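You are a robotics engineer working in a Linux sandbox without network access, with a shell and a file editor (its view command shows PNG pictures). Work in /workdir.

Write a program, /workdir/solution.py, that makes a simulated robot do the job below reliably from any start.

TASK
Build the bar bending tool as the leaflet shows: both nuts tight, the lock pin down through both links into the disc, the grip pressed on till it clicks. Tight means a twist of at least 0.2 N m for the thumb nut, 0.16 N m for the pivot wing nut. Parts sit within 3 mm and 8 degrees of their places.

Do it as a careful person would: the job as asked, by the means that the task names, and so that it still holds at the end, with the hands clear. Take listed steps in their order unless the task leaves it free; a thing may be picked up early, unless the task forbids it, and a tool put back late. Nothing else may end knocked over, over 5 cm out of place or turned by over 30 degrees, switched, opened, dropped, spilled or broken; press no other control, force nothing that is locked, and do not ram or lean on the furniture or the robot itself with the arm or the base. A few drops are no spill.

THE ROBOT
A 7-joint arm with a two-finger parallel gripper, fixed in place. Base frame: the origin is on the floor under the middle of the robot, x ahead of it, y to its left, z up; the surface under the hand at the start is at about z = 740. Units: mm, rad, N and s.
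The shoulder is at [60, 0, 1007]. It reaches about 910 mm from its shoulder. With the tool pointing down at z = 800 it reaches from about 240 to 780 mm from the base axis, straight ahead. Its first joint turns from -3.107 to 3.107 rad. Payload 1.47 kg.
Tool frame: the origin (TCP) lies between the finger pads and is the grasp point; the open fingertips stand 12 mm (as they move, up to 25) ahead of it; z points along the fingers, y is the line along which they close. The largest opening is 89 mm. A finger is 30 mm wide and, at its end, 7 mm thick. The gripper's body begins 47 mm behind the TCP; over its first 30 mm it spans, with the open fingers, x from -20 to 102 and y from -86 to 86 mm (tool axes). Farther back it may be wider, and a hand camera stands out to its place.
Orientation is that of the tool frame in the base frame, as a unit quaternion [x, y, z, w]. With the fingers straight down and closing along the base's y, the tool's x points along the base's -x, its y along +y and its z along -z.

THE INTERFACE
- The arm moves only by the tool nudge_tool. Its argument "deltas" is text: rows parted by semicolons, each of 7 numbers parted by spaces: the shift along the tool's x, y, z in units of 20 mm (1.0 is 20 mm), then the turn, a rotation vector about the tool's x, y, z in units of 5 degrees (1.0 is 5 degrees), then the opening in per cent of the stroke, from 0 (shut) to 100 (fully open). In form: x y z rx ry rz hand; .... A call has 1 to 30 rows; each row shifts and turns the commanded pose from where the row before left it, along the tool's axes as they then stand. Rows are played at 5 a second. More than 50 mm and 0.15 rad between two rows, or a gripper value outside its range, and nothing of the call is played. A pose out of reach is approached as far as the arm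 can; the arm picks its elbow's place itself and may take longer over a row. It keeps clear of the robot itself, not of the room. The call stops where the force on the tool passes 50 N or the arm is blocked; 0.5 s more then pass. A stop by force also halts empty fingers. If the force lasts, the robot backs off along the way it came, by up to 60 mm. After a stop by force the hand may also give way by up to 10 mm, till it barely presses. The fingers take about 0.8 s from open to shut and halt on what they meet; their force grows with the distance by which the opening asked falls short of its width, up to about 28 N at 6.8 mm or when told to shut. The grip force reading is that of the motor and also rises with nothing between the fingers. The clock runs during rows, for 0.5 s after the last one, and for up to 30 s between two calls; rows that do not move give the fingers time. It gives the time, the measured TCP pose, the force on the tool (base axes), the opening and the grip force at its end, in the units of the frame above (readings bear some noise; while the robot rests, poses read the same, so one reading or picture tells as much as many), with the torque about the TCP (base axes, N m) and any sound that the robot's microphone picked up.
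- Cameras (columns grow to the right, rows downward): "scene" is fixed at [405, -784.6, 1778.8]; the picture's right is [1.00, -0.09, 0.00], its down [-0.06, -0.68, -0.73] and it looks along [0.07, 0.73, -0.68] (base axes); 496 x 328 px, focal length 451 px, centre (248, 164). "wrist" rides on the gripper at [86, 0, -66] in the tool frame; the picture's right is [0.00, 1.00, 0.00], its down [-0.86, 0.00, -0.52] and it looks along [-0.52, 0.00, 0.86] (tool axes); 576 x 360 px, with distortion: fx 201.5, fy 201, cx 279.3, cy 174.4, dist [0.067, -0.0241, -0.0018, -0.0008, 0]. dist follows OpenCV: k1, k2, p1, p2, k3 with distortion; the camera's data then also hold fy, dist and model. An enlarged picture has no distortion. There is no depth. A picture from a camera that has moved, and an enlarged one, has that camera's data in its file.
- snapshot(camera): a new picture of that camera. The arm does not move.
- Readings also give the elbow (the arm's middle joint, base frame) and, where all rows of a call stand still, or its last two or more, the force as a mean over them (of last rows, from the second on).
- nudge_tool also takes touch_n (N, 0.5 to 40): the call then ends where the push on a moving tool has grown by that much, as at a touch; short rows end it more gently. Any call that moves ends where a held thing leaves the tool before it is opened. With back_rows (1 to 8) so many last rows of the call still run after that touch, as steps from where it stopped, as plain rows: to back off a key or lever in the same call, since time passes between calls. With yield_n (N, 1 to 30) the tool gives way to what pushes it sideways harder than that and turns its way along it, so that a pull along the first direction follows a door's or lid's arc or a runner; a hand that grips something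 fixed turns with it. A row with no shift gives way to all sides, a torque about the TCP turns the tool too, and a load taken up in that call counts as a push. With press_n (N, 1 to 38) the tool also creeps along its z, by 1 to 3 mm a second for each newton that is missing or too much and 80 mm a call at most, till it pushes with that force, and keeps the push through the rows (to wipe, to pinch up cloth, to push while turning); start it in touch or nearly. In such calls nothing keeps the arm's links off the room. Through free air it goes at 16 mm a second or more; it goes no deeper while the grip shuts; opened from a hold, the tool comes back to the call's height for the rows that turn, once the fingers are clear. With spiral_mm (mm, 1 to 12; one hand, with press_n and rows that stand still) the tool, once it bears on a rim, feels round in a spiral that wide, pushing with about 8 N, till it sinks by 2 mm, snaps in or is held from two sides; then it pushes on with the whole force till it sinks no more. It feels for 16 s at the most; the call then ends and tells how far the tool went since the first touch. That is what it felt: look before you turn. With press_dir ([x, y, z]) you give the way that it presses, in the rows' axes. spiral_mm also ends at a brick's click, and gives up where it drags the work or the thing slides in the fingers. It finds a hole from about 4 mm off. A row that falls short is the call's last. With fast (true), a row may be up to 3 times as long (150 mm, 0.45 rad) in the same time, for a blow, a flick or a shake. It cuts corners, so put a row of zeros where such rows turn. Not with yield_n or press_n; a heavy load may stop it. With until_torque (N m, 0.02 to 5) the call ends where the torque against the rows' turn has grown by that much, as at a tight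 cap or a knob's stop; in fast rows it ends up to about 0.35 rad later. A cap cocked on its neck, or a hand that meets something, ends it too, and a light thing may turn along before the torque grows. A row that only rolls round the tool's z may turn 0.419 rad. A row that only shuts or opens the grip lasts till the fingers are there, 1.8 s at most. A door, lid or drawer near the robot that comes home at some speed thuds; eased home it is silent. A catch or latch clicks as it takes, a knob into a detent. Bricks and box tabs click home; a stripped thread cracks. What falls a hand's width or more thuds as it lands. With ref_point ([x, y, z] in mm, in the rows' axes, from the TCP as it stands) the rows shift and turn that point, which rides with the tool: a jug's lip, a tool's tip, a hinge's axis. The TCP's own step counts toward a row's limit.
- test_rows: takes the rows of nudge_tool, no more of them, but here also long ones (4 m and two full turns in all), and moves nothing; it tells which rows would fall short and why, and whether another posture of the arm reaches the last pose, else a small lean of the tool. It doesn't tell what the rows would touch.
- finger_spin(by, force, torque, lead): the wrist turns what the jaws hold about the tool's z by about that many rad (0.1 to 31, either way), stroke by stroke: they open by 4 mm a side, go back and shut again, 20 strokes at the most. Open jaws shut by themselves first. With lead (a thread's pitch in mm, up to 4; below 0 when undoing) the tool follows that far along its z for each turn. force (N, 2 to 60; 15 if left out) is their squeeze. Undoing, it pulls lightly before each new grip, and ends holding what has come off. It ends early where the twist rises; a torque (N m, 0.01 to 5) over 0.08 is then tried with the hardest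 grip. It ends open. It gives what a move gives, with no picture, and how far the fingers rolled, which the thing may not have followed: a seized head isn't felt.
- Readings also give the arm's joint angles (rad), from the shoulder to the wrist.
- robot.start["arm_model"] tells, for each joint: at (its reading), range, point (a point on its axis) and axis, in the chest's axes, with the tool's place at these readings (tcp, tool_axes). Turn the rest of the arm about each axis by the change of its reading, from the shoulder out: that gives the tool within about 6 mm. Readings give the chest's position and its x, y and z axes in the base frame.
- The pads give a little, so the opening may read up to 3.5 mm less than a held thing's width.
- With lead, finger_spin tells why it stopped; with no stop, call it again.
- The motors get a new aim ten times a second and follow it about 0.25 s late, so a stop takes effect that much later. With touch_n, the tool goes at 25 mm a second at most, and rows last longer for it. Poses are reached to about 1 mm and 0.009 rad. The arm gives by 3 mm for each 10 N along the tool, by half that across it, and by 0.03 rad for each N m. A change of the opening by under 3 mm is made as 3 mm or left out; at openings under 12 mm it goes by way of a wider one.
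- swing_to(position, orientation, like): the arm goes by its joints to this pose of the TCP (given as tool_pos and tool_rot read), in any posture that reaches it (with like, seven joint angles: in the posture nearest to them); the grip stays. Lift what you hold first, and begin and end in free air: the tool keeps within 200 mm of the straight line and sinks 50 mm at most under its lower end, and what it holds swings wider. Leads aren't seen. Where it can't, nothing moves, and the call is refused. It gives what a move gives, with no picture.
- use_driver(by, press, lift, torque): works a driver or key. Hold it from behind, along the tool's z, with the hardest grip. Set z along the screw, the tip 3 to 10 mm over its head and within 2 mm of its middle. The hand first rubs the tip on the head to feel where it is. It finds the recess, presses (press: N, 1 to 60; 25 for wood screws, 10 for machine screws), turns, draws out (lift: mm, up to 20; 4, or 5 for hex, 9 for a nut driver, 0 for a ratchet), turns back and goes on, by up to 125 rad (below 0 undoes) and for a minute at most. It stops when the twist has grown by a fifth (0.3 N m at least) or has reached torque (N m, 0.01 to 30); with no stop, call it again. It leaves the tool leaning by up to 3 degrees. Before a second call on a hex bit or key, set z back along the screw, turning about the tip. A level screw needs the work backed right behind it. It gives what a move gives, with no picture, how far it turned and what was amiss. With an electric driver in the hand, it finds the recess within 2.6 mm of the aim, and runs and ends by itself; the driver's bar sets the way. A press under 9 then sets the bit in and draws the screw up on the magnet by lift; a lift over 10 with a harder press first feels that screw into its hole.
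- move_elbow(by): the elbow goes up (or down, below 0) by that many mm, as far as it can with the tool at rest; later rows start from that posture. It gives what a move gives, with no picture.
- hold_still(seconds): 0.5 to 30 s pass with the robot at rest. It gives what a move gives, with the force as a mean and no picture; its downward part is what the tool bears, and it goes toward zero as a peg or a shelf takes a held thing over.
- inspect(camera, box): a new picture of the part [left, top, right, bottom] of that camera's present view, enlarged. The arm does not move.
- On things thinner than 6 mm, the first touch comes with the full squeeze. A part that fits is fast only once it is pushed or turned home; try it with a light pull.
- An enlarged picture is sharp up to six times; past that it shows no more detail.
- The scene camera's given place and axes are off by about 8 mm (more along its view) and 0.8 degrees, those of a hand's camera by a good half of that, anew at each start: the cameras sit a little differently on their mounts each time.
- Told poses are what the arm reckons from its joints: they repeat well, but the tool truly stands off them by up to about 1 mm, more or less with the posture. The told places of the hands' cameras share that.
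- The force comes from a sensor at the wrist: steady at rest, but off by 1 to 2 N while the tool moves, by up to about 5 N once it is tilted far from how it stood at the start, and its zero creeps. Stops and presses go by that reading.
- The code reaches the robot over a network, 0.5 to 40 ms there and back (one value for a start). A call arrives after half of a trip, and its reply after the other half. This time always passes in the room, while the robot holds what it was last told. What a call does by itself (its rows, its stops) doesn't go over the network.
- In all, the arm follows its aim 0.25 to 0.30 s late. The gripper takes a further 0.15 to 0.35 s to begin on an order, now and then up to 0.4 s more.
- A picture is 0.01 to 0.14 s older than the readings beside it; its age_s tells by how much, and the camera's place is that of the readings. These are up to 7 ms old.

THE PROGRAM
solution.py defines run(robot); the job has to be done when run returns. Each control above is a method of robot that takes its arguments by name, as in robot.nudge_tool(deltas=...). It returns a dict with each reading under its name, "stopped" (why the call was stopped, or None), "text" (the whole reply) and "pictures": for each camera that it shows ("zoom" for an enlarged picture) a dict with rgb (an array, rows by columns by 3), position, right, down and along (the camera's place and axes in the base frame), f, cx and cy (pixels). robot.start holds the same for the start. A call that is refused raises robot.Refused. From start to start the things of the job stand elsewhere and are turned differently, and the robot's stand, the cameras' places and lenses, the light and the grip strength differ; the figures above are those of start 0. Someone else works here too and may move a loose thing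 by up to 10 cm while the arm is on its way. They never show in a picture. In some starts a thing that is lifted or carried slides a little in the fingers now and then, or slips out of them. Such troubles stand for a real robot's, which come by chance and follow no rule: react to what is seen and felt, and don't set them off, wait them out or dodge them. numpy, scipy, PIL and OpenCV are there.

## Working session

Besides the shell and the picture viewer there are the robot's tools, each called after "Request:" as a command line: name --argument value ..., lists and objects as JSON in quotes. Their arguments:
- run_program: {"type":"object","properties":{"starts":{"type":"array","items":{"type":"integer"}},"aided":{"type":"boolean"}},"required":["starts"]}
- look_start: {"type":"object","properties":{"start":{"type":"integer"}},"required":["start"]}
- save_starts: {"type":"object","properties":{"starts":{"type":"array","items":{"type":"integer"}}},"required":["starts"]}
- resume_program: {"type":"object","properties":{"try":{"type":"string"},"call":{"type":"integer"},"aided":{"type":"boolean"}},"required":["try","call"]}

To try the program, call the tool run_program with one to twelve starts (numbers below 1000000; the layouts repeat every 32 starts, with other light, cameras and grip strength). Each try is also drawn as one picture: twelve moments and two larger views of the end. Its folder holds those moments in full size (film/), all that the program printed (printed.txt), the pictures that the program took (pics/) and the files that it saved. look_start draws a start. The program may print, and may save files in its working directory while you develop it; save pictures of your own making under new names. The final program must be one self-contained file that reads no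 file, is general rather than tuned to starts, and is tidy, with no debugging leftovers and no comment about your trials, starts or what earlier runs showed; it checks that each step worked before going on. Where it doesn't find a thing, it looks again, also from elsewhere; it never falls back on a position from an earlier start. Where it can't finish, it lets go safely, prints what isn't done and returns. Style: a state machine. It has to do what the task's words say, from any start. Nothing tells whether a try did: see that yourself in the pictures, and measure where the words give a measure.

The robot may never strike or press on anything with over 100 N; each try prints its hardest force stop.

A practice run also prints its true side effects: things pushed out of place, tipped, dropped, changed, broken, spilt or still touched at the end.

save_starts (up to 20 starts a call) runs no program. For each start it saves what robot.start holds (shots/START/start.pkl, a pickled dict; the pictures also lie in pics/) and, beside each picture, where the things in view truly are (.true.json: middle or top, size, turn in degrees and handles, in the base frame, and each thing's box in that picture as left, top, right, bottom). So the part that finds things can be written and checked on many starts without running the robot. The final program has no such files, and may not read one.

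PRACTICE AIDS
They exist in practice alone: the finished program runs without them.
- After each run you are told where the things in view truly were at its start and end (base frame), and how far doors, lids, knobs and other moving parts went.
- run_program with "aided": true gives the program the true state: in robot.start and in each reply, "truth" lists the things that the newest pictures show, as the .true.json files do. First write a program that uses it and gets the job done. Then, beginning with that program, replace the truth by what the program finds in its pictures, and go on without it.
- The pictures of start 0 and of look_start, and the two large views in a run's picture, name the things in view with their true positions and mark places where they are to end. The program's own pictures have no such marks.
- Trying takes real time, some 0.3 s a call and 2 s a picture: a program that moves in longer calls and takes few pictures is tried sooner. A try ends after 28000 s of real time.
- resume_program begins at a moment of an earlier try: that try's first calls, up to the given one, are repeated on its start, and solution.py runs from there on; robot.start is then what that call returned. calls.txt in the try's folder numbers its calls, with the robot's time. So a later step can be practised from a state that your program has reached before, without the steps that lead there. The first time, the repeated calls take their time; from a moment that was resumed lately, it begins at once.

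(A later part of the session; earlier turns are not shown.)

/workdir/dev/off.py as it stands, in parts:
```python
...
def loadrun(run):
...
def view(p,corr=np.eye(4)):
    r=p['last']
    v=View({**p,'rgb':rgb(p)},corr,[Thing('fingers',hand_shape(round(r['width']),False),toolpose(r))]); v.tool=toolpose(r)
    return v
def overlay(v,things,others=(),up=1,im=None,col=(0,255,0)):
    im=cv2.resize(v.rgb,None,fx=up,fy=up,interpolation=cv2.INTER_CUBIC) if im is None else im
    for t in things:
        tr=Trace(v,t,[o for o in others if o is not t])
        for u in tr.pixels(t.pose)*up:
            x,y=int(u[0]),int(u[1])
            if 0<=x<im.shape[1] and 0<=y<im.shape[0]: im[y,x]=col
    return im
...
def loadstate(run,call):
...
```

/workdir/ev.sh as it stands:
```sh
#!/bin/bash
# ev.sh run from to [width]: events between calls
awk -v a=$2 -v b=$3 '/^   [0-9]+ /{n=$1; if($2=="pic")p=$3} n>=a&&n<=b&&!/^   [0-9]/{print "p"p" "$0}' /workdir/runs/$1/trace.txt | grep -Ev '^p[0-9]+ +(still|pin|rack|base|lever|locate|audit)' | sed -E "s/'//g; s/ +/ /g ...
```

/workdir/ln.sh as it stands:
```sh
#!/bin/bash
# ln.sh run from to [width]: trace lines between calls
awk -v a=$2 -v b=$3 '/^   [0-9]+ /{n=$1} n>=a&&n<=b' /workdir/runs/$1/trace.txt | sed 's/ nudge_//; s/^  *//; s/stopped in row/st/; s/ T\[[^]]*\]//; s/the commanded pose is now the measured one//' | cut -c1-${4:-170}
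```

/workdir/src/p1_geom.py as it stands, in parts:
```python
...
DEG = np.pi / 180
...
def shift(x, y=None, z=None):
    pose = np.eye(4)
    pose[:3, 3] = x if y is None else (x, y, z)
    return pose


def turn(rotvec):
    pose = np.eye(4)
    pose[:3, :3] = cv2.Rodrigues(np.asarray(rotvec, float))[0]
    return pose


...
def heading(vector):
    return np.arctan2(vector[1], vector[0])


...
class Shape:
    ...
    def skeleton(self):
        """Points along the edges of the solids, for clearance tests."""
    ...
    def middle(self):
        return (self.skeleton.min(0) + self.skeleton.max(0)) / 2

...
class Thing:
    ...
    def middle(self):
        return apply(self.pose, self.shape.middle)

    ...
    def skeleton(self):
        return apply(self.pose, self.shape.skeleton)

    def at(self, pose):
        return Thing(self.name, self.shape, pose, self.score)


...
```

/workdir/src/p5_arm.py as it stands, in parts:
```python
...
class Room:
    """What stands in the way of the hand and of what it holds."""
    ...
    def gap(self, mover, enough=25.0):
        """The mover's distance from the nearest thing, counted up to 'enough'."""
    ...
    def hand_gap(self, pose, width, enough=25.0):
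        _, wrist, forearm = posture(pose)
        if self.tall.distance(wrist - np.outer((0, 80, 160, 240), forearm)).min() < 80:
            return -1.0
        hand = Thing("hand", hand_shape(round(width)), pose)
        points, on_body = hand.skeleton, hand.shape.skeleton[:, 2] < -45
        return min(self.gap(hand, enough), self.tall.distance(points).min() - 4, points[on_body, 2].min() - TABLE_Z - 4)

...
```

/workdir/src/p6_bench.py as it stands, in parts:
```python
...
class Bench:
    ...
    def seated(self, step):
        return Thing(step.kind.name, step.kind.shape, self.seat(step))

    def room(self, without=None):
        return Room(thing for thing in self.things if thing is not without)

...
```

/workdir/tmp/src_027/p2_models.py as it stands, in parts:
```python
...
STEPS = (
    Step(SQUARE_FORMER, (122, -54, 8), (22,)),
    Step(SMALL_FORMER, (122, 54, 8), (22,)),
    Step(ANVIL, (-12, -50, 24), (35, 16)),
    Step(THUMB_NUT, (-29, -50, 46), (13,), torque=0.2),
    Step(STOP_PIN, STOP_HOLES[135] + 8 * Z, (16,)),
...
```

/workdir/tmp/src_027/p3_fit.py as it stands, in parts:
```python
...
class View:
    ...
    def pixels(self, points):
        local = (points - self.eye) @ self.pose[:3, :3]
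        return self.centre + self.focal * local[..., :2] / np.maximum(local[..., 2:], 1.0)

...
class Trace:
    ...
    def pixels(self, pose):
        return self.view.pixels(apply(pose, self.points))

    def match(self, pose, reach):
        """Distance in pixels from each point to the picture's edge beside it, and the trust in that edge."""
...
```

```bash
cd /workdir; ./ev.sh 028_start7 495 600 110 | cut -c1-900; grep -n "50 N\|passed" runs/028_start7/trace.txt | cut -c1-250
```

```text
REVIEW@495;SEARCH@497;p181 made out wing nut 0.52 [683.07 290.95 746.46] [-0.32 0.95 -0.07];p182 seen [683 291 746] [wing nut/-0/-119 0.48];p182 made out wing nut 0.59 [682.3 291.84 749.11] [-0.35 0.94 0.01];p182 second 0.59
CHOOSE@508;p183 seen [682 292 749] [wing nut/0/-119 0.68];p183 made out wing nut 0.59 [682.31 291.93 749.39] [-0.35 0.94 0.01];p183 second 0.59;p183 plan False;DRAG@510;p184 hover 0.58 [ 0.02 -0.59 0 ];SEARCH@515;p186 seen [614 260 749] [wing nut/0/-119 0.56, wing nut/0/-120 0.55, wing nut/-0/-123 0.39, wing nut/-0/-130 0
CHOOSE@519;p187 seen [614 260 749] [wing nut/0/-119 0.51, wing nut/0/-118 0.51, wing nut/-0/-123 0.35, wing nut/-0/-127 0;p187 made out wing nut 0.58 [614.56 259.92 748.89] [-0.34 0.94 -0.03];p187 second 0.58;p187 plan False;DRAG@521;p188 hover 0.55 [-0.23 -0.07 0 ];SEARCH@526;p191 seen [564 207 749] [wing nut/0/-119 0.55, wing nut/0/-120 0.53, wing nut/-0/-120 0.41, wing nut/-0/-113 0
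CHOOSE@531;p192 seen [564 207 749] [wing nut/0/-117 0.51, wing nut/0/-117 0.51, wing nut/-0/-119 0.37, wing nut/-0/-117 0;p192 made out wing nut 0.58 [563.55 206.87 748.62] [-0.25 0.97 -0 ];p192 second 0.58;p192 plan False;DRAG@533;p193 hover 0.60 [-0.11 0.09 0 ];SEARCH@538;p195 seen [563 207 749] [wing nut/0/-116 0.47, wing nut/0/-118 0.47, wing nut/-0/-119 0.34, wing nut/-0/-126 0
CHOOSE@541;p196 seen [564 207 749] [wing nut/0/-116 0.45, wing nut/0/-116 0.45, wing nut/-0/-121 0.30, wing nut/-0/-125 0;p196 made out wing nut 0.57 [563.5 206.52 749.73] [-0.35 0.94 0.04];p196 second 0.57;p196 plan False;DRAG@543;p197 hover 0.54 [ 0.34 -0.12 0 ];SEARCH@548;p199 seen [633 237 749] [wing nut/0/-120 0.55, wing nut/0/-122 0.52, wing nut/-0/-123 0.38, wing nut/-0/-130 0
CHOOSE@551;p200 seen [634 237 749] [wing nut/0/-119 0.50, wing nut/0/-119 0.49, wing nut/-0/-122 0.37, wing nut/-0/-123 0;p200 made out wing nut 0.56 [633.5 236.79 748.89] [-0.24 0.97 -0 ];p200 second 0.56;p200 plan False 4.97 [ 0 23.17 17 ] [ 0 -1 0];TAKE@553;p201 hover 0.55 [0.16 0.05 0 ];p201 !! TAKE the fingers did not close on the wing nut
RECOVER@557;REVIEW@559;SEARCH@561;p204 seen [642 234 749] [wing nut/0/-113 0.36, wing nut/0/-111 0.34, wing nut/0/-122 0.32, wing nut/-0/-122 0.;p206 made out wing nut 0.45 [639.92 234.89 745.61] [-0.31 0.95 -0.07];p207 seen [640 235 746] [wing nut/-0/-117 0.44];p207 made out wing nut 0.56 [638.94 236.04 749.05] [-0.35 0.94 0.01];p207 second 0.56
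CHOOSE@569;p208 seen [639 236 749] [wing nut/0/-117 0.67];p208 made out wing nut 0.57 [639.15 235.99 749.22] [-0.34 0.94 0.02];p208 second 0.57;p208 plan False;DRAG@571;p209 hover 0.61 [-0.14 -0.59 0 ];SEARCH@576;p211 seen [574 206 749] [wing nut/0/-114 0.35, wing nut/-0/-110 0.26, wing nut/0/-132 0.23, wing nut/0/-128 0.;p213 made out wing nut 0.50 [571.71 207.01 746.77] [-0.32 0.95 0 ];p214 made out wing nut 0.20 [820.32 140.02 747.82] [ 0.05 0.78 -0.62];p215 made out wing nut 0.25 [445.15 275.61 805.66] [-0.06 0.13 0.99];p216 made out wing nut 0.24 [715.55 28.93 744.37] [-0.08 0.78 -0.62];p217 made out wing nut 0.31 [746.55 65.73 747.71] [-0.13 0.79 -0.6 ];p218 seen [572 208 747] [wing nut/0/-117 0.47];p218 made out wing nut 0.58 [571.15 207.84 749 ] [-0.35 0.94 0.02];p218 second 0.58
CHOOSE@588;p219 seen [571 208 749] [wing nut/0/-117 0.67];p219 made out wing nut 0.58 [571.07 207.84 748.86] [-0.35 0.94 0.01];p219 second 0.58;p219 plan False;DRAG@590;p220 hover 0.60 [-0.13 -0.3 0 ];SEARCH@595;p222 seen [638 235 749] [wing nut/0/-123 0.37, wing nut/0/-136 0.28, wing nut/-0/-114 0.24, wing nut/-0/-135 0
CHOOSE@598;p223 seen [638 236 749] [wing nut/0/-124 0.39, wing nut/0/-136 0.33, wing nut/-0/-131 0.25, wing nut/-0/-121 0;p223 made out wing nut 0.57 [638.05 235.82 749.29] [-0.35 0.94 0.01];p223 second 0.57;p223 !! CHOOSE the wing nut cannot be grasped as its seat needs
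RECOVER@600;
1036:   537 t968.2 nudge_ n20 {press_n: 9} p[563.2,210.3,782.6] F[0.6,0.4,-0.2] T[-0.07,0.08,0.0] w0.0/22.8 j7 1.403 stops so far: 1,the hardest at 50 N | stopped in row 2: the force on the tool passed its limit at 50 N (the readings are from after t
1037:   538 t969.9 nudge_ n6  p[562.8,211.1,827.8] F[0.4,0.4,-0.4] T[-0.07,0.05,-0.01] w0.0/22.6 j7 1.433 stops so far: 1,the hardest at 50 N
1039:   539 t972.5 nudge_ n10  p[643.6,232.9,1051.3] F[0.4,0.5,-0.3] T[-0.08,0.04,0.0] w0.0/22.4 j7 0.965 stops so far: 1,the hardest at 50 N
1045:   542 t976.6 nudge_ n12  p[524.1,169.6,899.4] F[1.2,0.4,-0.8] T[-0.06,0.12,0.0] w0.0/23.0 j7 2.023 stops so far: 1,the hardest at 50 N
1052:   544 t992.5 nudge_ n8  p[561.4,209.6,827.9] F[0.5,0.5,-0.1] T[-0.07,0.06,0.0] w0.0/22.5 j7 1.45 stops so far: 1,the hardest at 50 N
1055:   546 t996.3 nudge_ n16 {touch_n: 4} p[561.6,209.3,782.2] F[0.3,0.4,0.0] T[-0.06,0.03,0.0] w0.0/22.5 j7 1.426 stops so far: 1,the hardest at 50 N | stopped in row 16 TOUCH
1056:   547 t1000.6 nudge_ n19 {press_n: 9} p[635.6,240.7,782.3] F[-1.9,-0.4,10.3] T[-0.1,0.08,0.0] w0.0/21.7 j7 1.436 stops so far: 1,the hardest at 50 N
1057:   548 t1002.4 nudge_ n6  p[635.7,240.5,821.6] F[0.3,0.5,0.0] T[-0.09,0.03,0.0] w0.0/22.5 j7 1.447 stops so far: 1,the hardest at 50 N
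1059:   549 t1004.9 nudge_ n10  p[643.9,233.1,1052.1] F[0.3,0.3,-0.2] T[-0.06,0.04,-0.01] w0.0/23.2 j7 0.986 stops so far: 1,the hardest at 50 N
1065:   552 t1009.2 nudge_ n15  p[647.0,254.7,907.4] F[0.2,0.5,0.2] T[-0.09,0.01,0.01] w0.0/22.9 j7 -0.483 stops so far: 1,the hardest at 50 N
1072:   554 t1024.8 nudge_ n5  p[635.4,229.4,817.0] F[-0.1,0.2,-0.2] T[-0.03,-0.01,-0.01] w54.0/0.2 j7 -0.754 stops so far: 1,the hardest at 50 N
1075:   556 t1028.4 nudge_ n15 {touch_n: 5} p[634.8,228.8,772.0] F[-0.1,0.0,0.0] T[0.0,-0.03,-0.02] w54.0/0.1 j7 -0.785 stops so far: 1,the hardest at 50 N
1076:   557 t1030.2 nudge_ n1  p[636.4,229.8,776.2] F[-2.1,-0.8,6.7] T[-0.05,-0.07,-0.02] w27.6/28.2 j7 -0.778 stops so far: 1,the hardest at 50 N
1079:   558 t1032.0 nudge_ n1  p[636.2,229.7,776.3] F[-0.1,0.3,-0.1] T[-0.04,-0.02,0.0] w50.4/0.0 j7 -0.777 stops so far: 1,the hardest at 50 N
1080:   559 t1034.3 nudge_ n9  p[635.6,229.1,846.4] F[0.0,0.0,-0.2] T[0.0,0.0,-0.01] w50.4/0.1 j7 -0.761 stops so far: 1,the hardest at 50 N
1082:   560 t1037.3 nudge_ n12  p[385.6,337.9,969.7] F[0.5,0.4,0.0] T[-0.06,0.05,-0.01] w0.0/22.8 j7 -0.014 stops so far: 1,the hardest at 50 N
1092:   562 t1039.9 nudge_ n9  p[580.4,289.5,1026.0] F[0.8,0.3,-0.8] T[-0.05,0.08,-0.02] w0.0/22.4 j7 -0.874 stops so far: 1,the hardest at 50 N
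1097:   565 t1042.7 nudge_ n6  p[594.4,255.7,933.6] F[1.0,0.5,-0.9] T[-0.06,0.11,-0.02] w0.0/22.8 j7 -0.932 stops so far: 1,the hardest at 50 N
1101:   568 t1050.6 nudge_ n27  p[601.5,199.2,895.9] F[1.1,0.7,-0.7] T[-0.1,0.14,-0.02] w0.0/22.8 j7 1.967 stops so far: 1,the hardest at 50 N
1107:   570 t1062.3 nudge_ n3  p[600.0,200.2,898.9] F[1.0,0.5,-1.0] T[-0.06,0.11,-0.02] w0.0/22.2 j7 1.972 stops so far: 1,the hardest at 50 N
1114:   572 t1078.0 nudge_ n8  p[646.4,243.3,826.3] F[0.3,0.6,-0.1] T[-0.09,0.04,-0.01] w0.0/22.7 j7 1.503 stops so far: 1,the hardest at 50 N
1117:   574 t1081.8 nudge_ n16 {touch_n: 4} p[646.5,243.5,782.6] F[0.6,0.1,0.8] T[-0.1,0.06,-0.01] w0.0/22.5 j7 1.497 stops so far: 1,the hardest at 50 N | stopped in row 16 TOUCH
1118:   575 t1086.1 nudge_ n19 {press_n: 9} p[576.3,213.7,782.3] F[3.3,1.0,8.6] T[-0.13,0.02,0.03] w0.0/22.0 j7 1.489 stops so far: 1,the hardest at 50 N
1119:   576 t1087.8 nudge_ n6  p[573.0,212.4,820.1] F[0.3,0.6,-0.1] T[-0.09,0.03,-0.01] w0.0/22.6 j7 1.497 stops so far: 1,the hardest at 50 N
1121:   577 t1093.2 nudge_ n24  p[513.6,257.6,1026.3] F[1.2,0.6,-0.9] T[-0.08,0.14,-0.02] w0.0/22.9 j7 -0.895 stops so far: 1,the hardest at 50 N
1126:   580 t1096.1 nudge_ n6  p[526.1,222.7,933.6] F[1.0,0.5,-0.6] T[-0.08,0.13,-0.01] w0.0/23.0 j7 -0.97 stops so far: 1,the hardest at 50 N
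1138:   587 t1113.1 nudge_ n27  p[531.7,170.0,898.9] F[1.0,0.5,-0.8] T[-0.07,0.12,-0.02] w0.0/22.4 j7 2.037 stops so far: 1,the hardest at 50 N
1144:   589 t1117.9 nudge_ n3  p[531.9,170.7,900.8] F[1.1,0.6,-0.7] T[-0.08,0.13,-0.02] w0.0/23.0 j7 2.032 stops so far: 1,the hardest at 50 N
1151:   591 t1133.2 nudge_ n8  p[567.9,210.5,827.9] F[0.4,0.6,-0.2] T[-0.11,0.05,-0.01] w0.0/22.5 j7 1.583 stops so far: 1,the hardest at 50 N
1154:   593 t1136.8 nudge_ n17 {touch_n: 4} p[567.9,210.1,782.2] F[0.3,0.4,0.1] T[-0.07,0.01,-0.01] w0.0/22.8 j7 1.569 stops so far: 1,the hardest at 50 N | stopped in row 15 TOUCH
1155:   594 t1141.3 nudge_ n20 {press_n: 9} p[642.7,241.3,782.7] F[-2.5,-0.7,9.7] T[-0.17,0.14,-0.03] w0.0/22.7 j7 1.576 stops so far: 1,the hardest at 50 N
1156:   595 t1143.0 nudge_ n6  p[642.3,240.9,822.2] F[0.3,0.7,-0.1] T[-0.12,0.05,-0.03] w0.0/23.0 j7 1.573 stops so far: 1,the hardest at 50 N
1158:   596 t1148.6 nudge_ n25  p[591.2,289.1,1025.3] F[1.1,0.4,-0.8] T[-0.07,0.12,-0.03] w0.0/22.4 j7 -0.826 stops so far: 1,the hardest at 50 N
1164:   599 t1155.5 nudge_ n27  p[599.1,198.3,900.0] F[1.1,0.4,-0.8] T[-0.06,0.12,-0.02] w0.0/22.5 j7 2.039 stops so far: 1,the hardest at 50 N
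1171:   601 t1166.2 nudge_ n5  p[599.0,197.8,930.0] F[1.1,0.7,-0.9] T[-0.1,0.12,-0.04] w0.0/22.5 j7 2.049 stops so far: 1,the hardest at 50 N
1173:   602 t1168.9 nudge_ n11  p[362.1,341.9,965.0] F[1.1,0.2,-0.9] T[-0.01,0.12,0.0] w0.0/23.4 j7 2.086 stops so far: 1,the hardest at 50 N
1183:   604 t1171.9 nudge_ n11  p[599.0,198.2,899.6] F[1.0,0.6,-0.9] T[-0.1,0.11,-0.03] w0.0/23.0 j7 2.059 stops so far: 1,the hardest at 50 N
1190:   606 t1178.3 nudge_ n4  p[598.4,198.0,929.6] F[1.1,0.6,-0.9] T[-0.09,0.12,-0.03] w0.0/22.7 j7 2.058 stops so far: 1,the hardest at 50 N
1192:   607 t1181.1 nudge_ n11  p[362.7,342.6,965.8] F[0.7,0.1,-1.0] T[-0.01,0.08,-0.01] w0.0/22.6 j7 2.077 stops so far: 1,the hardest at 50 N
1202:   609 t1184.1 nudge_ n11  p[599.9,198.8,899.4] F[1.0,0.4,-0.8] T[-0.06,0.09,-0.02] w0.0/22.6 j7 2.063 stops so far: 1,the hardest at 50 N
1209:   611 t1190.3 nudge_ n4  p[599.5,199.0,930.1] F[0.9,0.5,-0.9] T[-0.08,0.1,-0.03] w0.0/22.5 j7 2.059 stops so far: 1,the hardest at 50 N
1211:   612 t1193.0 nudge_ n11  p[362.6,343.3,965.6] F[0.9,0.1,-1.1] T[-0.01,0.09,0.0] w0.0/23.2 j7 2.072 stops so far: 1,the hardest at 50 N
1221:   614 t1196.0 nudge_ n11  p[599.0,198.5,899.6] F[0.9,0.5,-0.8] T[-0.08,0.08,-0.03] w0.0/22.4 j7 2.07 stops so far: 1,the hardest at 50 N
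1228:   616 t1206.0 nudge_ n4  p[599.0,198.8,929.7] F[1.0,0.5,-1.0] T[-0.07,0.1,-0.04] w0.0/22.6 j7 2.065 stops so far: 1,the hardest at 50 N
1230:   617 t1208.8 nudge_ n11  p[363.1,343.7,965.6] F[1.0,0.1,-1.3] T[0.0,0.11,-0.01] w0.0/22.7 j7 2.077 stops so far: 1,the hardest at 50 N
1240:   619 t1211.8 nudge_ n11  p[599.5,199.4,899.3] F[1.0,0.5,-0.8] T[-0.08,0.11,-0.03] w0.0/23.0 j7 2.079 stops so far: 1,the hardest at 50 N
1247:   621 t1216.5 nudge_ n4  p[599.2,198.9,929.3] F[1.1,0.5,-0.8] T[-0.08,0.13,-0.04] w0.0/22.9 j7 2.073 stops so far: 1,the hardest at 50 N
1249:   622 t1219.3 nudge_ n11  p[362.6,343.3,965.4] F[0.9,0.3,-1.3] T[-0.02,0.08,-0.01] w0.0/23.1 j7 2.07 stops so far: 1,the hardest at 50 N
1259:   624 t1222.3 nudge_ n11  p[599.0,198.4,899.3] F[1.1,0.4,-0.9] T[-0.06,0.13,-0.02] w0.0/22.8 j7 2.08 stops so far: 1,the hardest at 50 N
1266:   626 t1227.1 nudge_ n7  p[598.9,199.2,959.4] F[1.0,0.7,-1.0] T[-0.11,0.11,-0.03] w0.0/22.2 j7 2.073 stops so far: 1,the hardest at 50 N
```

```bash
cd /workdir && cat > tmp/d7.py <<'E'
exec(open('/workdir/dev/off.py').read())
start,log,pics=loadrun('028_start7'); ims=[]
for call,ns in ((521,(187,188)),(533,(192,193)),(553,(200,201))):
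    job=loadstate('028_start7',call); part=job.part; print(part.pose[2],part.skeleton[:,2].min())
    for n in ns:
        v=view(pics[n],job.arm.correction); c=v.pixels(part.middle[None])[0].astype(int)
        im=overlay(v,[part]); ims.append(np.hstack([x[max(c[1]-130,0):c[1]+130,max(c[0]-130,0):c[0]+130] for x in (v.rgb,im)]))
ims=[cv2.resize(i,(600,300)) for i in ims]
cv2.imwrite('/workdir/tmp/a.png',np.vstack([np.hstack(ims[k:k+2]) for k in (0,2,4)])[...,::-1])
E
python3 tmp/d7.py
```

```text
[ -0.34   0.94  -0.03 749.22] 739.075534319903
[ -0.25   0.97  -0.   748.63] 739.8343080223211
[ -0.24   0.97  -0.   748.89] 740.0944161208616
```

View /workdir/tmp/a.png

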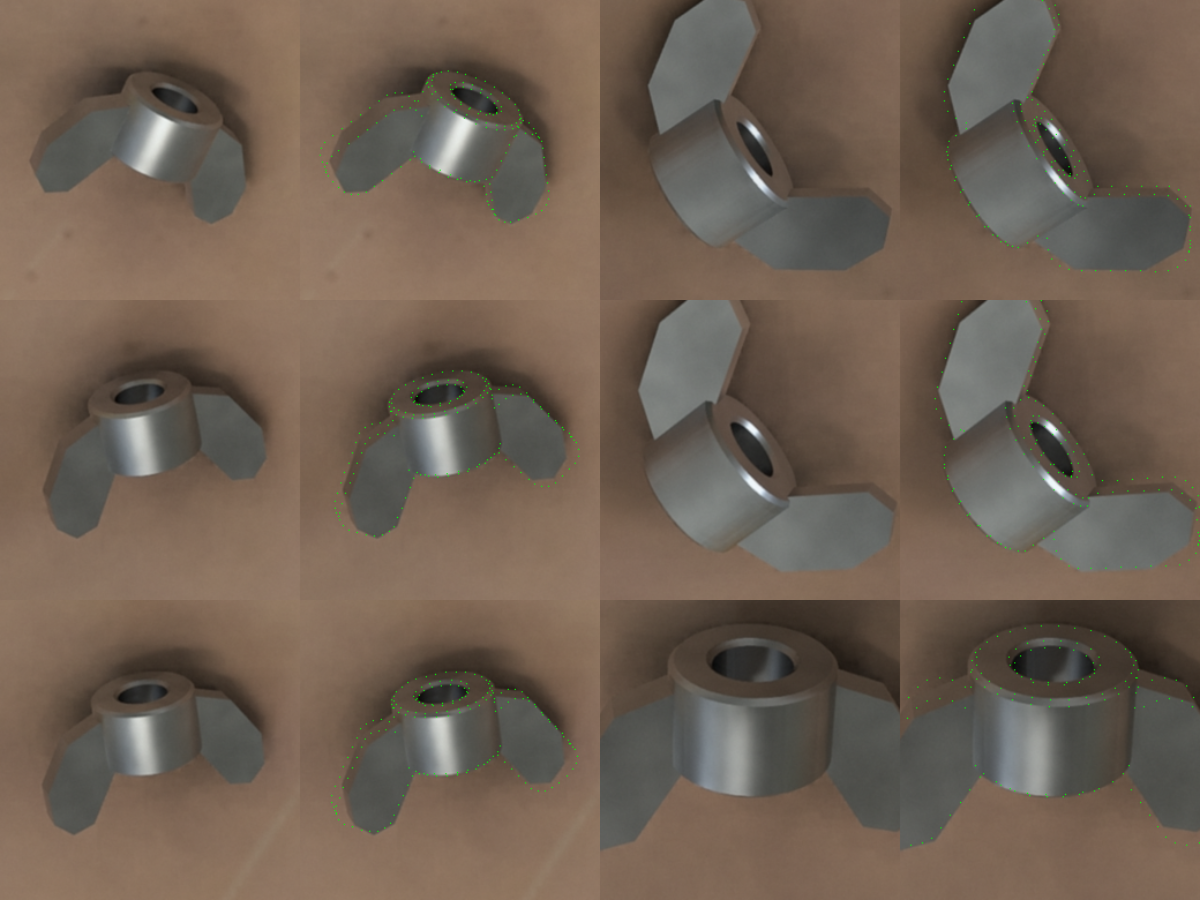

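```bash
cd /workdir && ./ln.sh 028_start13 400 432 170 | grep -v "^base\| pic \|still\|^seen\|audit [0167] "
```

```text
in hand 0.81 [-0.02 -0.49  0.1 ] [ 0.03 -0.26  0.02]
== ALIGN 13 pressure roller @400
401 t680.0 n20  p[485.6,-190.3,845.8] F[-0.2,0.0,-1.3] w29.5/27.9 j7 0.667 
402 t680.9 n2  p[485.8,-190.7,841.9] F[0.0,0.1,-1.5] w29.5/27.9 j7 0.668 
in hand 0.68 [-0.33 -0.74 -0.12] [ 0.04 -0.11  0.02]
lever 0.00 0.62 -0.12 [68, 312]
405 t681.9 n1  p[485.5,-193.0,835.1] F[0.0,0.0,-1.1] w29.5/28.4 j7 0.663 
== INSERT 13 pressure roller @405
406 t686.5 n20 {touch_n: 8} p[485.3,-192.1,800.5] F[-0.3,0.2,-1.2] w29.5/27.8 j7 0.696 
insert False [0.02 0.09 0.38]
407 t688.0 n1  p[485.4,-192.2,800.5] F[0.0,0.2,-0.4] w36.0/0.1 j7 0.695 
408 t690.1 n8  p[484.9,-191.9,860.2] F[-0.5,0.0,-0.3] w36.0/0.0 j7 0.668 
== CHECK 13 pressure roller @408
check 0.75 [0.09 0.27 0.56] 0.00
410 t693.2 n12  p[461.2,-196.1,968.8] F[0.0,0.1,-0.2] w0.0/21.9 j7 -0.555 
lever 0.00 0.63 -0.18 [546]
audit 13 0.73 0.93 [-0.21  0.36 -0.09]
audit 12 0.72 0.97 [-0.08  0.15 -0.04]
audit 11 0.73 1.00 [ 0.02 -0.16  0.  ]
audit 9 0.62 0.94 [-0.14  0.07 -0.09]
== CHOOSE 14 lever handle @411
412 t696.7 n13  p[487.8,-529.1,919.8] F[-0.1,0.2,-0.4] w0.0/21.7 j7 -0.508 
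second 0.80
plan True 2.57 [16.    0.   27.91] [ 0.  0. -1.]
== TAKE 14 lever handle @413
414 t702.9 n16  p[518.3,-543.0,813.0] F[0.1,0.2,-0.6] w34.0/0.1 j7 0.682 
hover 0.84 [-0.09 -0.56  0.  ]
416 t706.5 n15 {touch_n: 5} p[517.3,-543.6,768.0] F[0.0,0.1,-0.5] w34.0/0.0 j7 0.677 
417 t707.6 n1  p[517.0,-543.7,768.0] F[-0.7,0.1,-0.4] w23.9/27.5 j7 0.674 
418 t709.4 n6  p[517.5,-543.0,812.9] F[-0.2,0.2,-4.2] w23.9/28.3 j7 0.679 
in hand 0.79 [-0.1  -0.7   0.04] [-0.07 -0.15 -0.11]
== ALIGN 14 lever handle @419
420 t712.9 n14  p[480.6,-253.1,844.5] F[-0.2,0.1,-4.2] w23.9/27.9 j7 1.002 
421 t713.8 n2  p[481.0,-253.4,840.2] F[-0.1,0.3,-4.0] w23.9/28.0 j7 0.995 
in hand 0.73 [0.07 0.07 0.01] [-0.06  0.   -0.01]
lever 0.00 0.00 -0.18 [0, 0]
lever -3.00 0.00 -3.18 [17, 17]
lever 3.00 0.00 2.82 [22, 22]
424 t714.9 n1  p[480.6,-253.2,833.6] F[0.1,-0.1,-4.2] w23.9/27.7 j7 0.991 
== INSERT 14 lever handle @424
425 t718.1 n20 {touch_n: 8} p[481.1,-253.1,823.8] F[-0.2,0.3,-2.5] w23.9/27.5 j7 0.986 st 13 TOUCH
insert True [ 0.51  0.02 23.86]
426 t719.6 n11 {touch_n: 8} p[481.1,-253.2,823.8] F[-0.1,0.3,-2.7] w23.9/28.2 j7 0.984 st 5 TOUCH
insert True [ 0.51 -0.08 23.86]
427 t736.8 n4 {press_n: 12,spiral_mm: 3} p[480.2,-254.8,823.1] F[0.8,2.4,4.0] w23.9/27.5 j7 0.986 the tool went since the first touch: [-1.0,-1.5,-0.6]
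spiral [-0.39 -1.68 23.16]
428 t738.0 n9 {touch_n: 8} p[479.6,-253.9,823.4] F[-0.3,-0.2,-1.4] w23.9/28.6 j7 0.974 st 4 TOUCH
insert True [-0.99 -0.78 23.46]
429 t751.5 n4 {press_n: 12,spiral_mm: 4} p[481.4,-255.5,799.3] F[-0.3,0.5,-2.5] w23.9/27.5 j7 0.963 the tool went since the first touch: [1.8,-1.7,-23.9] | st 4: it sank 
spiral [ 0.81 -2.38 -0.64]
430 t753.0 n1  p[481.3,-255.6,799.4] F[-0.1,0.2,-0.4] w29.5/0.1 j7 0.96 
431 t755.2 n8  p[481.1,-255.8,859.4] F[-0.3,0.3,-0.6] w29.5/0.1 j7 0.998 
== CHECK 14 lever handle @431
check 0.77 [ 0.32 -2.1  -0.46] -0.76
```

```bash
cd /workdir && ./ln.sh 028_start13 410 460 100 | grep " pic " | tr '\n' ' '; cat dev/show2.py | head -20; ./ev.sh 028_start13 431 496 100 | cut -c1-1100
```

```text
411 pic 153 413 pic 154 415 pic 155 419 pic 156 422 pic 157 423 pic 158 432 pic 159 434 pic 160 436 pic 161 438 pic 162 440 pic 163 442 pic 164 444 pic 165 446 pic 166 448 pic 167 450 pic 168 451 pic 169 452 pic 170 453 pic 171 455 pic 172 457 pic 173 459 pic 174 """show2.py run:n,n run:n ... -> tmp/a.png (3 per row)"""
exec(open('/workdir/dev/off.py').read())
ims=[]
for a in sys.argv[1:]:
    run,ns=a.split(':'); start,log,pics=loadrun(run)
    for n in ns.split(','):
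        im=cv2.resize(rgb(pics[int(n)]),(384,240),interpolation=cv2.INTER_AREA); cv2.putText(im,run[-2:]+':'+n,(4,16),0,.5,(255,255,0),1); ims.append(im)
while len(ims)%3 and len(ims)>3: ims.append(0*ims[0])
cv2.imwrite('/workdir/tmp/a.png',np.vstack([np.hstack(ims[i:i+3]) for i in range(0,len(ims),3)])[...,::-1])
CHECK@431;p159 check 0.77 [ 0.32 -2.1 -0.46] -0.76;p161 check 0.06 [ 0.31 -0.94 -0.34] -0.00;p162 check 0.06 [0.05 0.27 0.77] 0.00;p163 check 0.20 [ 1.27 -0.11 -0.79] -0.00;p163 !! gone pressure roller;p164 check 0.07 [-0.32 0.45 0.91] 0.00;p165 check 0.08 [0.36 0.3 2.8 ] 0.00;p166 check 0.07 [-0.16 0.31 1.18] 0.00;p166 !! gone shouldered pin
CHOOSE@446;SEARCH@446;p169 made out shouldered pin 0.33 [ 439.62 -192.68 797.65] [-0.61 0.15 0.78];p170 made out shouldered pin 0.27 [ 549.28 -200.41 763.63] [-0.79 0.04 0.61];p171 made out shouldered pin 0.48 [ 526.68 -190.51 775.69] [-1 -0 0.05];p172 seen [ 526 -191 776] [shouldered pin/0/-0 0.44];p172 made out shouldered pin 0.44 [ 526.11 -190.54 778.29] [-1 0 -0.02];p172 second 0.44
CHOOSE@455;p173 seen [ 526 -191 778] [shouldered pin/-0/-0 0.52];p173 made out shouldered pin 0.46 [ 526.14 -190.49 778.2 ] [-1 0 -0.01];p173 second 0.46;p173 plan False 7.14 [-20.93 0 25.03] [0.97 0 0.26];TAKE@457;p174 hover 0.50 [-0.53 0.12 0 ];p174 !! TAKE the fingers met something beside the shouldered pin
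RECOVER@460;REVIEW@461;p176 check 0.09 [-0.01 -0.5 5.37] -0.00;SEARCH@465;p179 made out shouldered pin 0.21 [ 454.39 -216.8 768.77] [-0.71 -0.03 -0.7 ];p180 made out shouldered pin 0.26 [ 518.19 -188.62 772.95] [-1 -0 0];p181 made out shouldered pin 0.43 [ 524.89 -190.75 771.64] [-1 0 0.06];p182 seen [ 525 -191 772] [shouldered pin/0/-1 0.32];p182 made out shouldered pin 0.41 [ 524.38 -190.68 780.65] [-1 -0 0.01];p182 second 0.41;p184 made out shouldered pin 0.20 [ 434.79 -201.19 782.85] [-0.43 -0.16 0.89];p185 made out shouldered pin 0.20 [ 434.17 -246.67 776.89] [-0.99 -0.03 -0.14];p186 made out shouldered pin 0.26 [ 534.46 -187.48 772.17] [-1 0.06 0.05];p187 made out shouldered pin 0.47 [ 526.31 -189.99 775.7 ] [-1 -0 0.07];p188 made out shouldered pin 0.31 [ 484.32 -217.12 797.57] [-0.99 0.06 0.15];p189 seen [ 526 -190 776] [shouldered pin/0/-0 0.45];p189 made out shouldered pin 0.43 [ 525.71 -190.31 777.88] [-1 0 -0.01];p189 second 0.43
CHOOSE@484;p190 seen [ 526 -190 778] [shouldered pin/-0/-1 0.50];p190 made out shouldered pin 0.44 [ 525.62 -190.35 778.07] [-1 0 -0.01];p190 second 0.44;p190 plan False 7.17 [-22.62 0 24.58] [0.97 0 0.26];TAKE@486;p191 hover 0.49 [-0.33 -0.25 0 ];p191 !! TAKE the fingers met something beside the shouldered pin
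RECOVER@490;REVIEW@491;p193 check 0.07 [-0.16 0.28 1.1 ] 0.00;SEARCH@495;
```

```bash
cd /workdir && python3 dev/show2.py 028_start13:153,156,157,158,159,160; python3 - <<'E'
exec(open('/workdir/dev/off.py').read())
start,log,pics=loadrun('028_start13')
job=loadstate('028_start13',419); b=job.bench; p=job.arm.aim; room=Room([b.seated(STEPS[13]),b.seated(STEPS[10])])
for row in log[419][1]['deltas'].split(';'):
    r=np.array(row.split(),float); p=p@shift(20*r[:3])@turn(5*DEG*r[3:6])
    print(p[:3,3].round(),round(heading(p[:,0])/DEG),'%.0f %.0f'%(room.gap(job.held.at(p@job.held.pose),60),room.hand_gap(p,24,60)),end='; ')
print(); print([ (i+1,log[i][2].get('heard')) for i in range(405,432) if log[i][2].get('heard')])
for n in (153,154,157):
    print(n,[(t['name'] if 'name' in t else t, t.get('middle')) for t in (pics[n]['truth'] if isinstance(pics[n]['truth'],list) else sum(pics[n]['truth'].values(),[])) if 'pressure' in str(t)])
E
```

```text
[ 517. -544.  833.] -93 60 60; [ 517. -544.  833.] -93 60 60; [ 514. -515.  834.] -93 60 60; [ 510. -486.  836.] -93 60 60; [ 506. -457.  837.] -93 60 60; [ 503. -428.  838.] -92 60 60; [ 499. -398.  839.] -92 60 60; [ 495. -369.  841.] -92 60 60; [ 492. -340.  842.] -92 60 60; [ 488. -311.  843.] -92 60 60; [ 484. -282.  844.] -92 55 60; [ 481. -253.  845.] -91 31 46; [ 481. -253.  845.] -91 31 46; [ 481. -253.  845.] -91 31 46; 
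[]
153 [('pressure roller', None)]
154 [('pressure roller', None)]
157 [('pressure roller', None)]
```

View /workdir/tmp/a.png

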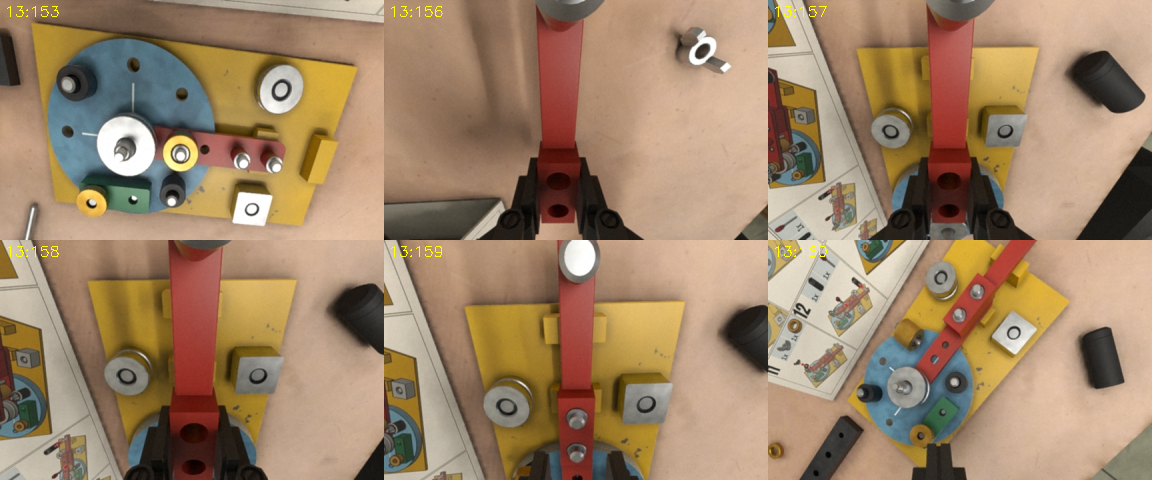

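```bash
cd /workdir && python3 - <<'E'
exec(open('/workdir/dev/off.py').read())
start,log,pics=loadrun('028_start13')
for i in range(421,433):
    tr=log[i][2].get('truth') or []
    tr=tr if isinstance(tr,list) else sum(tr.values(),[])
    print(i+1,log[i][0][:5],[(t['name'][:5],[v for k,v in t.items() if 'mid' in k or 'pos' in k or 'cent' in k]) for t in tr if any(w in t['name'] for w in ('pressure','bender'))])
E
cat > dev/t_ins.py <<'E'
import sys,glob,re,collections
rows=collections.defaultdict(list)
for f in sorted(sum((glob.glob(f'/workdir/runs/{p}*/trace.txt') for p in sys.argv[1:]),[])):
    cur=None; t=0
    for l in open(f):
        m=re.match(r'   \d+ t([\d.]+)',l)
        if m: dt=float(m[1])-t; t=float(m[1])
        if l.startswith('=='):
            w=l.split(); cur=[] if w[1]=='INSERT' else None
            if cur is not None: rows[int(w[2])].append(cur)
        elif cur is not None and l.startswith(('insert','spiral','peck')):
            v=[float(x) for x in re.findall(r'-?\d+\.\d*',l)]
            if l.startswith('insert'): h=v[2]
            else: cur.append('%.0f:%.0fs%s'%(h,dt,'' if v[2]<h-1.5 else 'X'))
for k in sorted(rows):
    c=[','.join(r) for r in rows[k] if r]; print(k,len(rows[k]),'caught',len(c),' '.join(c))
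E
python3 dev/t_ins.py 025 026 027 028
```

```text
422 inspe [('bende', [[483.0, -193.0, 783.0]]), ('press', [[483.0, -185.0, 784.0]])]
423 inspe [('bende', [[483.0, -193.0, 783.0]]), ('press', [[483.0, -185.0, 784.0]])]
424 nudge [('bende', [[483.0, -193.0, 783.0]]), ('press', [[483.0, -185.0, 784.0]])]
425 nudge [('bende', [[483.0, -193.0, 783.0]]), ('press', [[483.0, -185.0, 784.0]])]
426 nudge [('bende', [[483.0, -193.0, 783.0]]), ('press', [[483.0, -185.0, 784.0]])]
427 nudge [('bende', [[482.0, -194.0, 783.0]]), ('press', [[524.0, -190.0, 779.0]])]
428 nudge [('bende', [[482.0, -194.0, 783.0]]), ('press', [[524.0, -190.0, 779.0]])]
429 nudge [('bende', [[482.0, -194.0, 783.0]]), ('press', [[524.0, -190.0, 779.0]])]
430 nudge [('bende', [[482.0, -194.0, 783.0]]), ('press', [[524.0, -190.0, 779.0]])]
431 nudge [('bende', [[482.0, -194.0, 783.0]]), ('press', [[524.0, -190.0, 779.0]])]
432 inspe [('bende', [[482.0, -194.0, 783.0]]), ('press', [[524.0, -190.0, 779.0]])]
433 nudge [('bende', [[482.0, -194.0, 783.0]]), ('press', [[524.0, -190.0, 779.0]])]
0 30 caught 0 
1 30 caught 1 11:10s
2 30 caught 4 22:5s 21:7s 22:9s 22:5s
4 28 caught 1 14:3s
5 28 caught 0 
6 28 caught 0 
7 28 caught 0 
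8 28 caught 0 
9 28 caught 0 
10 28 caught 1 6:3s
11 28 caught 0 
12 27 caught 1 5:3s
13 27 caught 2 7:7s 7:17sX,7:11s
14 27 caught 9 2:17s 23:6s 24:7s 22:7s 22:19s 24:6s 24:17sX,23:14s 23:6s 23:4s
15 25 caught 0 
16 25 caught 0 
18 23 caught 3 12:4s 10:18s 10:3s
19 31 caught 17 52:17sX,52:17sX,52:17sX 52:17sX,52:17sX,52:17sX 49:17sX,49:17sX,49:17sX 49:17sX,49:17sX,49:17sX 49:17sX,49:17sX,49:17sX 49:17sX,49:17sX,49:17sX 50:4s 48:20s 51:13s,40:17s,37:17s 54:14s 53:17sX,53:17sX,53:12s 51:5s 32:12s 29:7s 33:17sX,32:17sX,32:17sX,33:17s 32:17sX,32:17sX,32:17sX,32:9s 29:5s
```

```bash
cd /workdir && ./ln.sh 028_start16 376 400 150 | grep -v "still\|^seen\|audit \|^lever\|^rack\|^pin"| head -48; ./ev.sh 028_start16 440 482 70 | cut -c1-600
```

```text
376 t636.8 n16 {touch_n: 4} p[707.7,148.2,780.9] F[0.4,-0.1,1.3] w0.0/21.9 j7 1.314 st 16 TOUCH
377 t641.1 n19 {press_n: 9} p[680.3,218.7,780.6] F[0.7,-3.3,9.6] w0.0/22.7 j7 1.415 
378 t642.9 n6  p[676.9,221.5,819.0] F[0.3,0.1,0.3] w0.0/23.1 j7 1.436 
== SEARCH 12 shouldered pin @378
379 t647.0 n18  p[616.4,193.2,1041.3] F[0.4,0.2,0.2] w0.0/22.7 j7 0.0 
380 t648.0 n2  p[613.3,193.7,1041.5] F[0.6,0.3,0.2] w0.0/22.3 j7 0.003 
381 pic 139
382 pic 140
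== CHOOSE 12 shouldered pin @382
383 t652.4 n15  p[658.0,175.8,900.2] F[0.4,0.2,0.2] w0.0/22.3 j7 1.482 
384 pic 141
made out shouldered pin 0.46 [687.48 210.69 747.27] [-1. -0.  0.]
second 0.46
plan True 12.04 [22.43  0.    5.31] [-0.71  0.    0.71]
== TAKE 12 shouldered pin @384
385 t667.4 n28  p[683.3,197.1,815.2] F[0.4,0.0,-0.1] w23.9/0.1 j7 -1.546 
386 t668.7 move_e n1 {by: 150} p[682.8,197.6,814.7] F[0.4,0.1,-0.4] w23.9/0.0 j7 -1.916 out of reach,approached as far as the arm can: row 1
387 pic 142
hover 0.61 [ 0.2  -0.16  0.  ]
388 t672.2 n15 {touch_n: 5} p[684.0,195.8,769.4] F[0.5,0.1,0.2] w23.9/0.0 j7 -1.965 
389 t673.5 n1  p[684.1,195.8,769.4] F[0.5,0.3,0.3] w14.0/28.2 j7 -1.965 
390 t675.3 n6  p[684.3,195.4,814.6] F[0.2,0.3,-0.1] w14.0/27.5 j7 -1.892 
391 pic 143
in hand 0.69 [0.07 0.37 0.01] [ 0.05  0.1  -0.09]
== ALIGN 12 shouldered pin @391
392 t681.9 n30  p[660.3,-85.6,885.1] F[0.0,0.2,-0.2] w14.0/28.1 j7 0.59 
393 t684.7 n11  p[654.3,-149.8,844.5] F[0.4,0.4,-0.4] w14.0/27.9 j7 1.073 
394 t686.0 n4  p[654.4,-149.8,817.2] F[0.3,0.5,0.0] w14.0/27.9 j7 1.018 
395 pic 144
in hand 0.67 [ 0.43 -0.67  0.21] [ 0.09 -0.15 -0.03]
396 pic 145
base 0.39 [ 0.12 -0.02] -0.23
!! ALIGN the base is not as it was
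== RECOVER 12 shouldered pin @396
397 t689.9 n16 {touch_n: 20} p[653.5,-150.9,891.5] F[0.5,0.6,-0.3] w14.0/28.1 j7 1.168 
== PUT_ASIDE 12 shouldered pin @397
398 t696.5 n30  p[497.8,130.8,814.3] F[0.3,0.2,-0.3] w14.0/28.1 j7 -2.374 
399 pic 146
in hand 0.62 [-0.11  0.9  -0.06] [-0.02 -0.06 -0.06]
400 t700.5 n23 {touch_n: 4} p[497.6,132.3,769.5] F[0.3,0.4,0.2] w14.0/28.5 j7 -2.567 st 17 TOUCH
p170 made out shouldered pin 0.25 [443.5 -59.96 759.7 ] [-0.13 0.06 0.;p171 seen [517 -20 746] [shouldered pin/-0/48 0.53];p171 made out shouldered pin 0.50 [517.44 -19.59 747.11] [-1 0 0.01];p171 second 0.50
CHOOSE@442;p172 seen [517 -19 747] [shouldered pin/0/48 0.54];p172 made out shouldered pin 0.50 [517.36 -19.48 747.25] [-1 0 0.01];p172 second 0.50;p172 plan True 12.04 [22.43 0 5.31] [-0.71 0 0.71];TAKE@444;p173 hover 0.48 [0.11 0.07 0 ];p174 in hand 0.63 [0.27 0.46 0.01] [ 0.03 -0.2 -0.08];ALIGN@450;p175 in hand 0.67 [ 0.1 -0.61 0.05] [ 0.12 -0.26 -0.06];p176 !! ALIGN the base is not as it was
RECOVER@454;PUT_ASIDE@455;p177 in hand 0.63 [ 0.01 0.4 -0.25] [-0.03 -0.08 -0.01];REVIEW@461;SEARCH@463;p180 seen [625 261 747] [shouldered pin/0/60 0.48, wing nut/1/0 0.27, 
CHOOSE@466;p181 seen [626 261 747] [shouldered pin/0/60 0.43, wing nut/1/0 0.25, ;p181 made out shouldered pin 0.52 [625.56 260.86 746.63] [-1 -0 -0];p181 second 0.52;p181 plan True 11.96 [22.43 0 5.31] [-0.71 0 0.71];TAKE@468;p182 hover 0.49 [0.06 0.03 0 ];p183 in hand first 0.53;p183 in hand 0.53 [ 0.57 0.32 -0.56] [ 0.12 0.12 -0.15];ALIGN@474;p184 in hand 0.69 [-0.13 -0.55 -0.06] [ 0.13 -0.37 -0.08];p185 !! ALIGN the base is not as it was
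RECOVER@479;ALIGN@480;
```

```bash
cd /workdir && cat src/p3_fit.py | sed -n '/^class Trace/,$p'; python3 - <<'E'
exec(open('/workdir/dev/off.py').read())
start,log,pics=loadrun('028_start16'); job=loadstate('028_start16',396); b=job.bench; ims=[]
for n in (144,145):
    v=view(pics[n],job.arm.correction); ims.append(overlay(v,[b.base],b.assembly,col=(255,0,255)))
cv2.imwrite('/workdir/tmp/a.png',np.hstack(ims)[...,::-1])
E
grep -h "^base" runs/02[5-8]*/trace.txt | awk '{b=int($2*25)/25; n[b]++} END{for(b in n)print b,n[b]}' | sort -n | tr '\n' ';'
```

```text
class Trace:
    """The edges of one thing that one view shows."""

    def __init__(self, view, thing, others):
        points, tangents = contour(thing, view.eye, [*others, *view.blinds])
        seen = view.holds(view.pixels(apply(thing.pose, points)))
        self.view, self.points = view, points[seen]
        self.scale = view.scale(thing.middle)
        way = unit(view.pixels(apply(thing.pose, self.points + 0.01 * tangents[seen])) - self.pixels(thing.pose))
        self.normals = way[:, ::-1] * (1, -1)

    def pixels(self, pose):
        return self.view.pixels(apply(pose, self.points))

    def match(self, pose, reach):
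        """Distance in pixels from each point to the picture's edge beside it, and the trust in that edge."""
        if not len(self.points):
            return np.zeros(0), np.zeros(0)
        reach = max(reach * self.scale, 0.9)
        steps = np.arange(-int(2.5 * reach + 2), int(2.5 * reach + 2) + 1)
        normals = self.normals[:, None]
        strength = self.view.edge_strength(self.pixels(pose)[:, None] + steps[:, None] * normals, normals)
        before, here, after = strength[:, :-2], strength[:, 1:-1], strength[:, 2:]
        offsets = steps[1:-1] + np.clip((after - before) / np.maximum(4 * here - 2 * before - 2 * after, 1e-6), -0.5, 0.5)
        trust = ((here > before) & (here >= after)) * here ** 2 / (here ** 2 + 2) * np.exp(-0.5 * (offsets / reach) ** 2)
        best = np.arange(len(trust)), trust.argmax(1)
        return offsets[best], trust[best]


def adjust(views, thing, poses_for, spread, others=(), reaches=(2.0, 1.0, 0.5, 0.25), fewest=8):
    """Finds the numbers for which poses_for(numbers), one pose a view, lays the thing's edges on the pictures'.

    Returns them with the share of edge points that the pictures bear out, counting at least 'fewest' points."""
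    numbers, spread = np.zeros(len(spread)), np.asarray(spread, float)
    for reach in reaches:
        poses = poses_for(numbers)
        traces = [Trace(view, thing.at(pose), others) for view, pose in zip(views, poses)]
        scales = np.concatenate([np.full(len(trace.points), trace.scale) for trace in traces])
        if len(scales) < max(8, fewest / 2):
            return numbers, 0.0

        def along_normals(poses):
            return np.concatenate([(t.pixels(pose) * t.normals).sum(1) for t, pose in zip(traces, poses)]) / scales

        here = along_normals(poses)
        slope = np.stack([(along_normals(poses_for(numbers + 1e-3 * step)) - here) / 1e-3 for step in np.diag(spread)], 1)
        for _ in range(4):
            offsets, trust = np.concatenate([t.match(pose, reach) for t, pose in zip(traces, poses_for(numbers))], 1)
            weighted = slope.T * trust / (0.6 + reach) ** 2
            numbers = numbers + spread * np.linalg.solve(
                weighted @ slope + np.eye(len(spread)), weighted @ (offsets / scales) - numbers / spread)
    return numbers, float(trust.sum() / max(len(trust), fewest))


def refine(views, thing, spread, others=(), reaches=(2.0, 1.0, 0.5, 0.25), axes=None, fewest=8):
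    """Fits a thing's pose; spread is the doubt in three shifts and three turns, in the given axes."""
    axes = shift(thing.middle) if axes is None else axes
    spread = np.asarray(spread, float)
    basis, rest = np.eye(6)[spread > 0], inverse(axes) @ thing.pose

    def poses_for(numbers):
        change = numbers @ basis
        return [axes @ shift(change[:3]) @ turn(change[3:]) @ rest] * len(views)

    numbers, support = adjust(views, thing, poses_for, spread[spread > 0], others, reaches, fewest)
    return thing.at(poses_for(numbers)[0]), support


def on_the_level(spread, thing):
    return spread, spread, 0, 0, 0, spread / thing.shape.radius


0.36 9;0.4 2;0.44 5;0.48 9;0.52 19;0.56 30;0.6 54;0.64 128;0.68 214;0.72 233;0.76 147;0.8 50;0.84 3;
```

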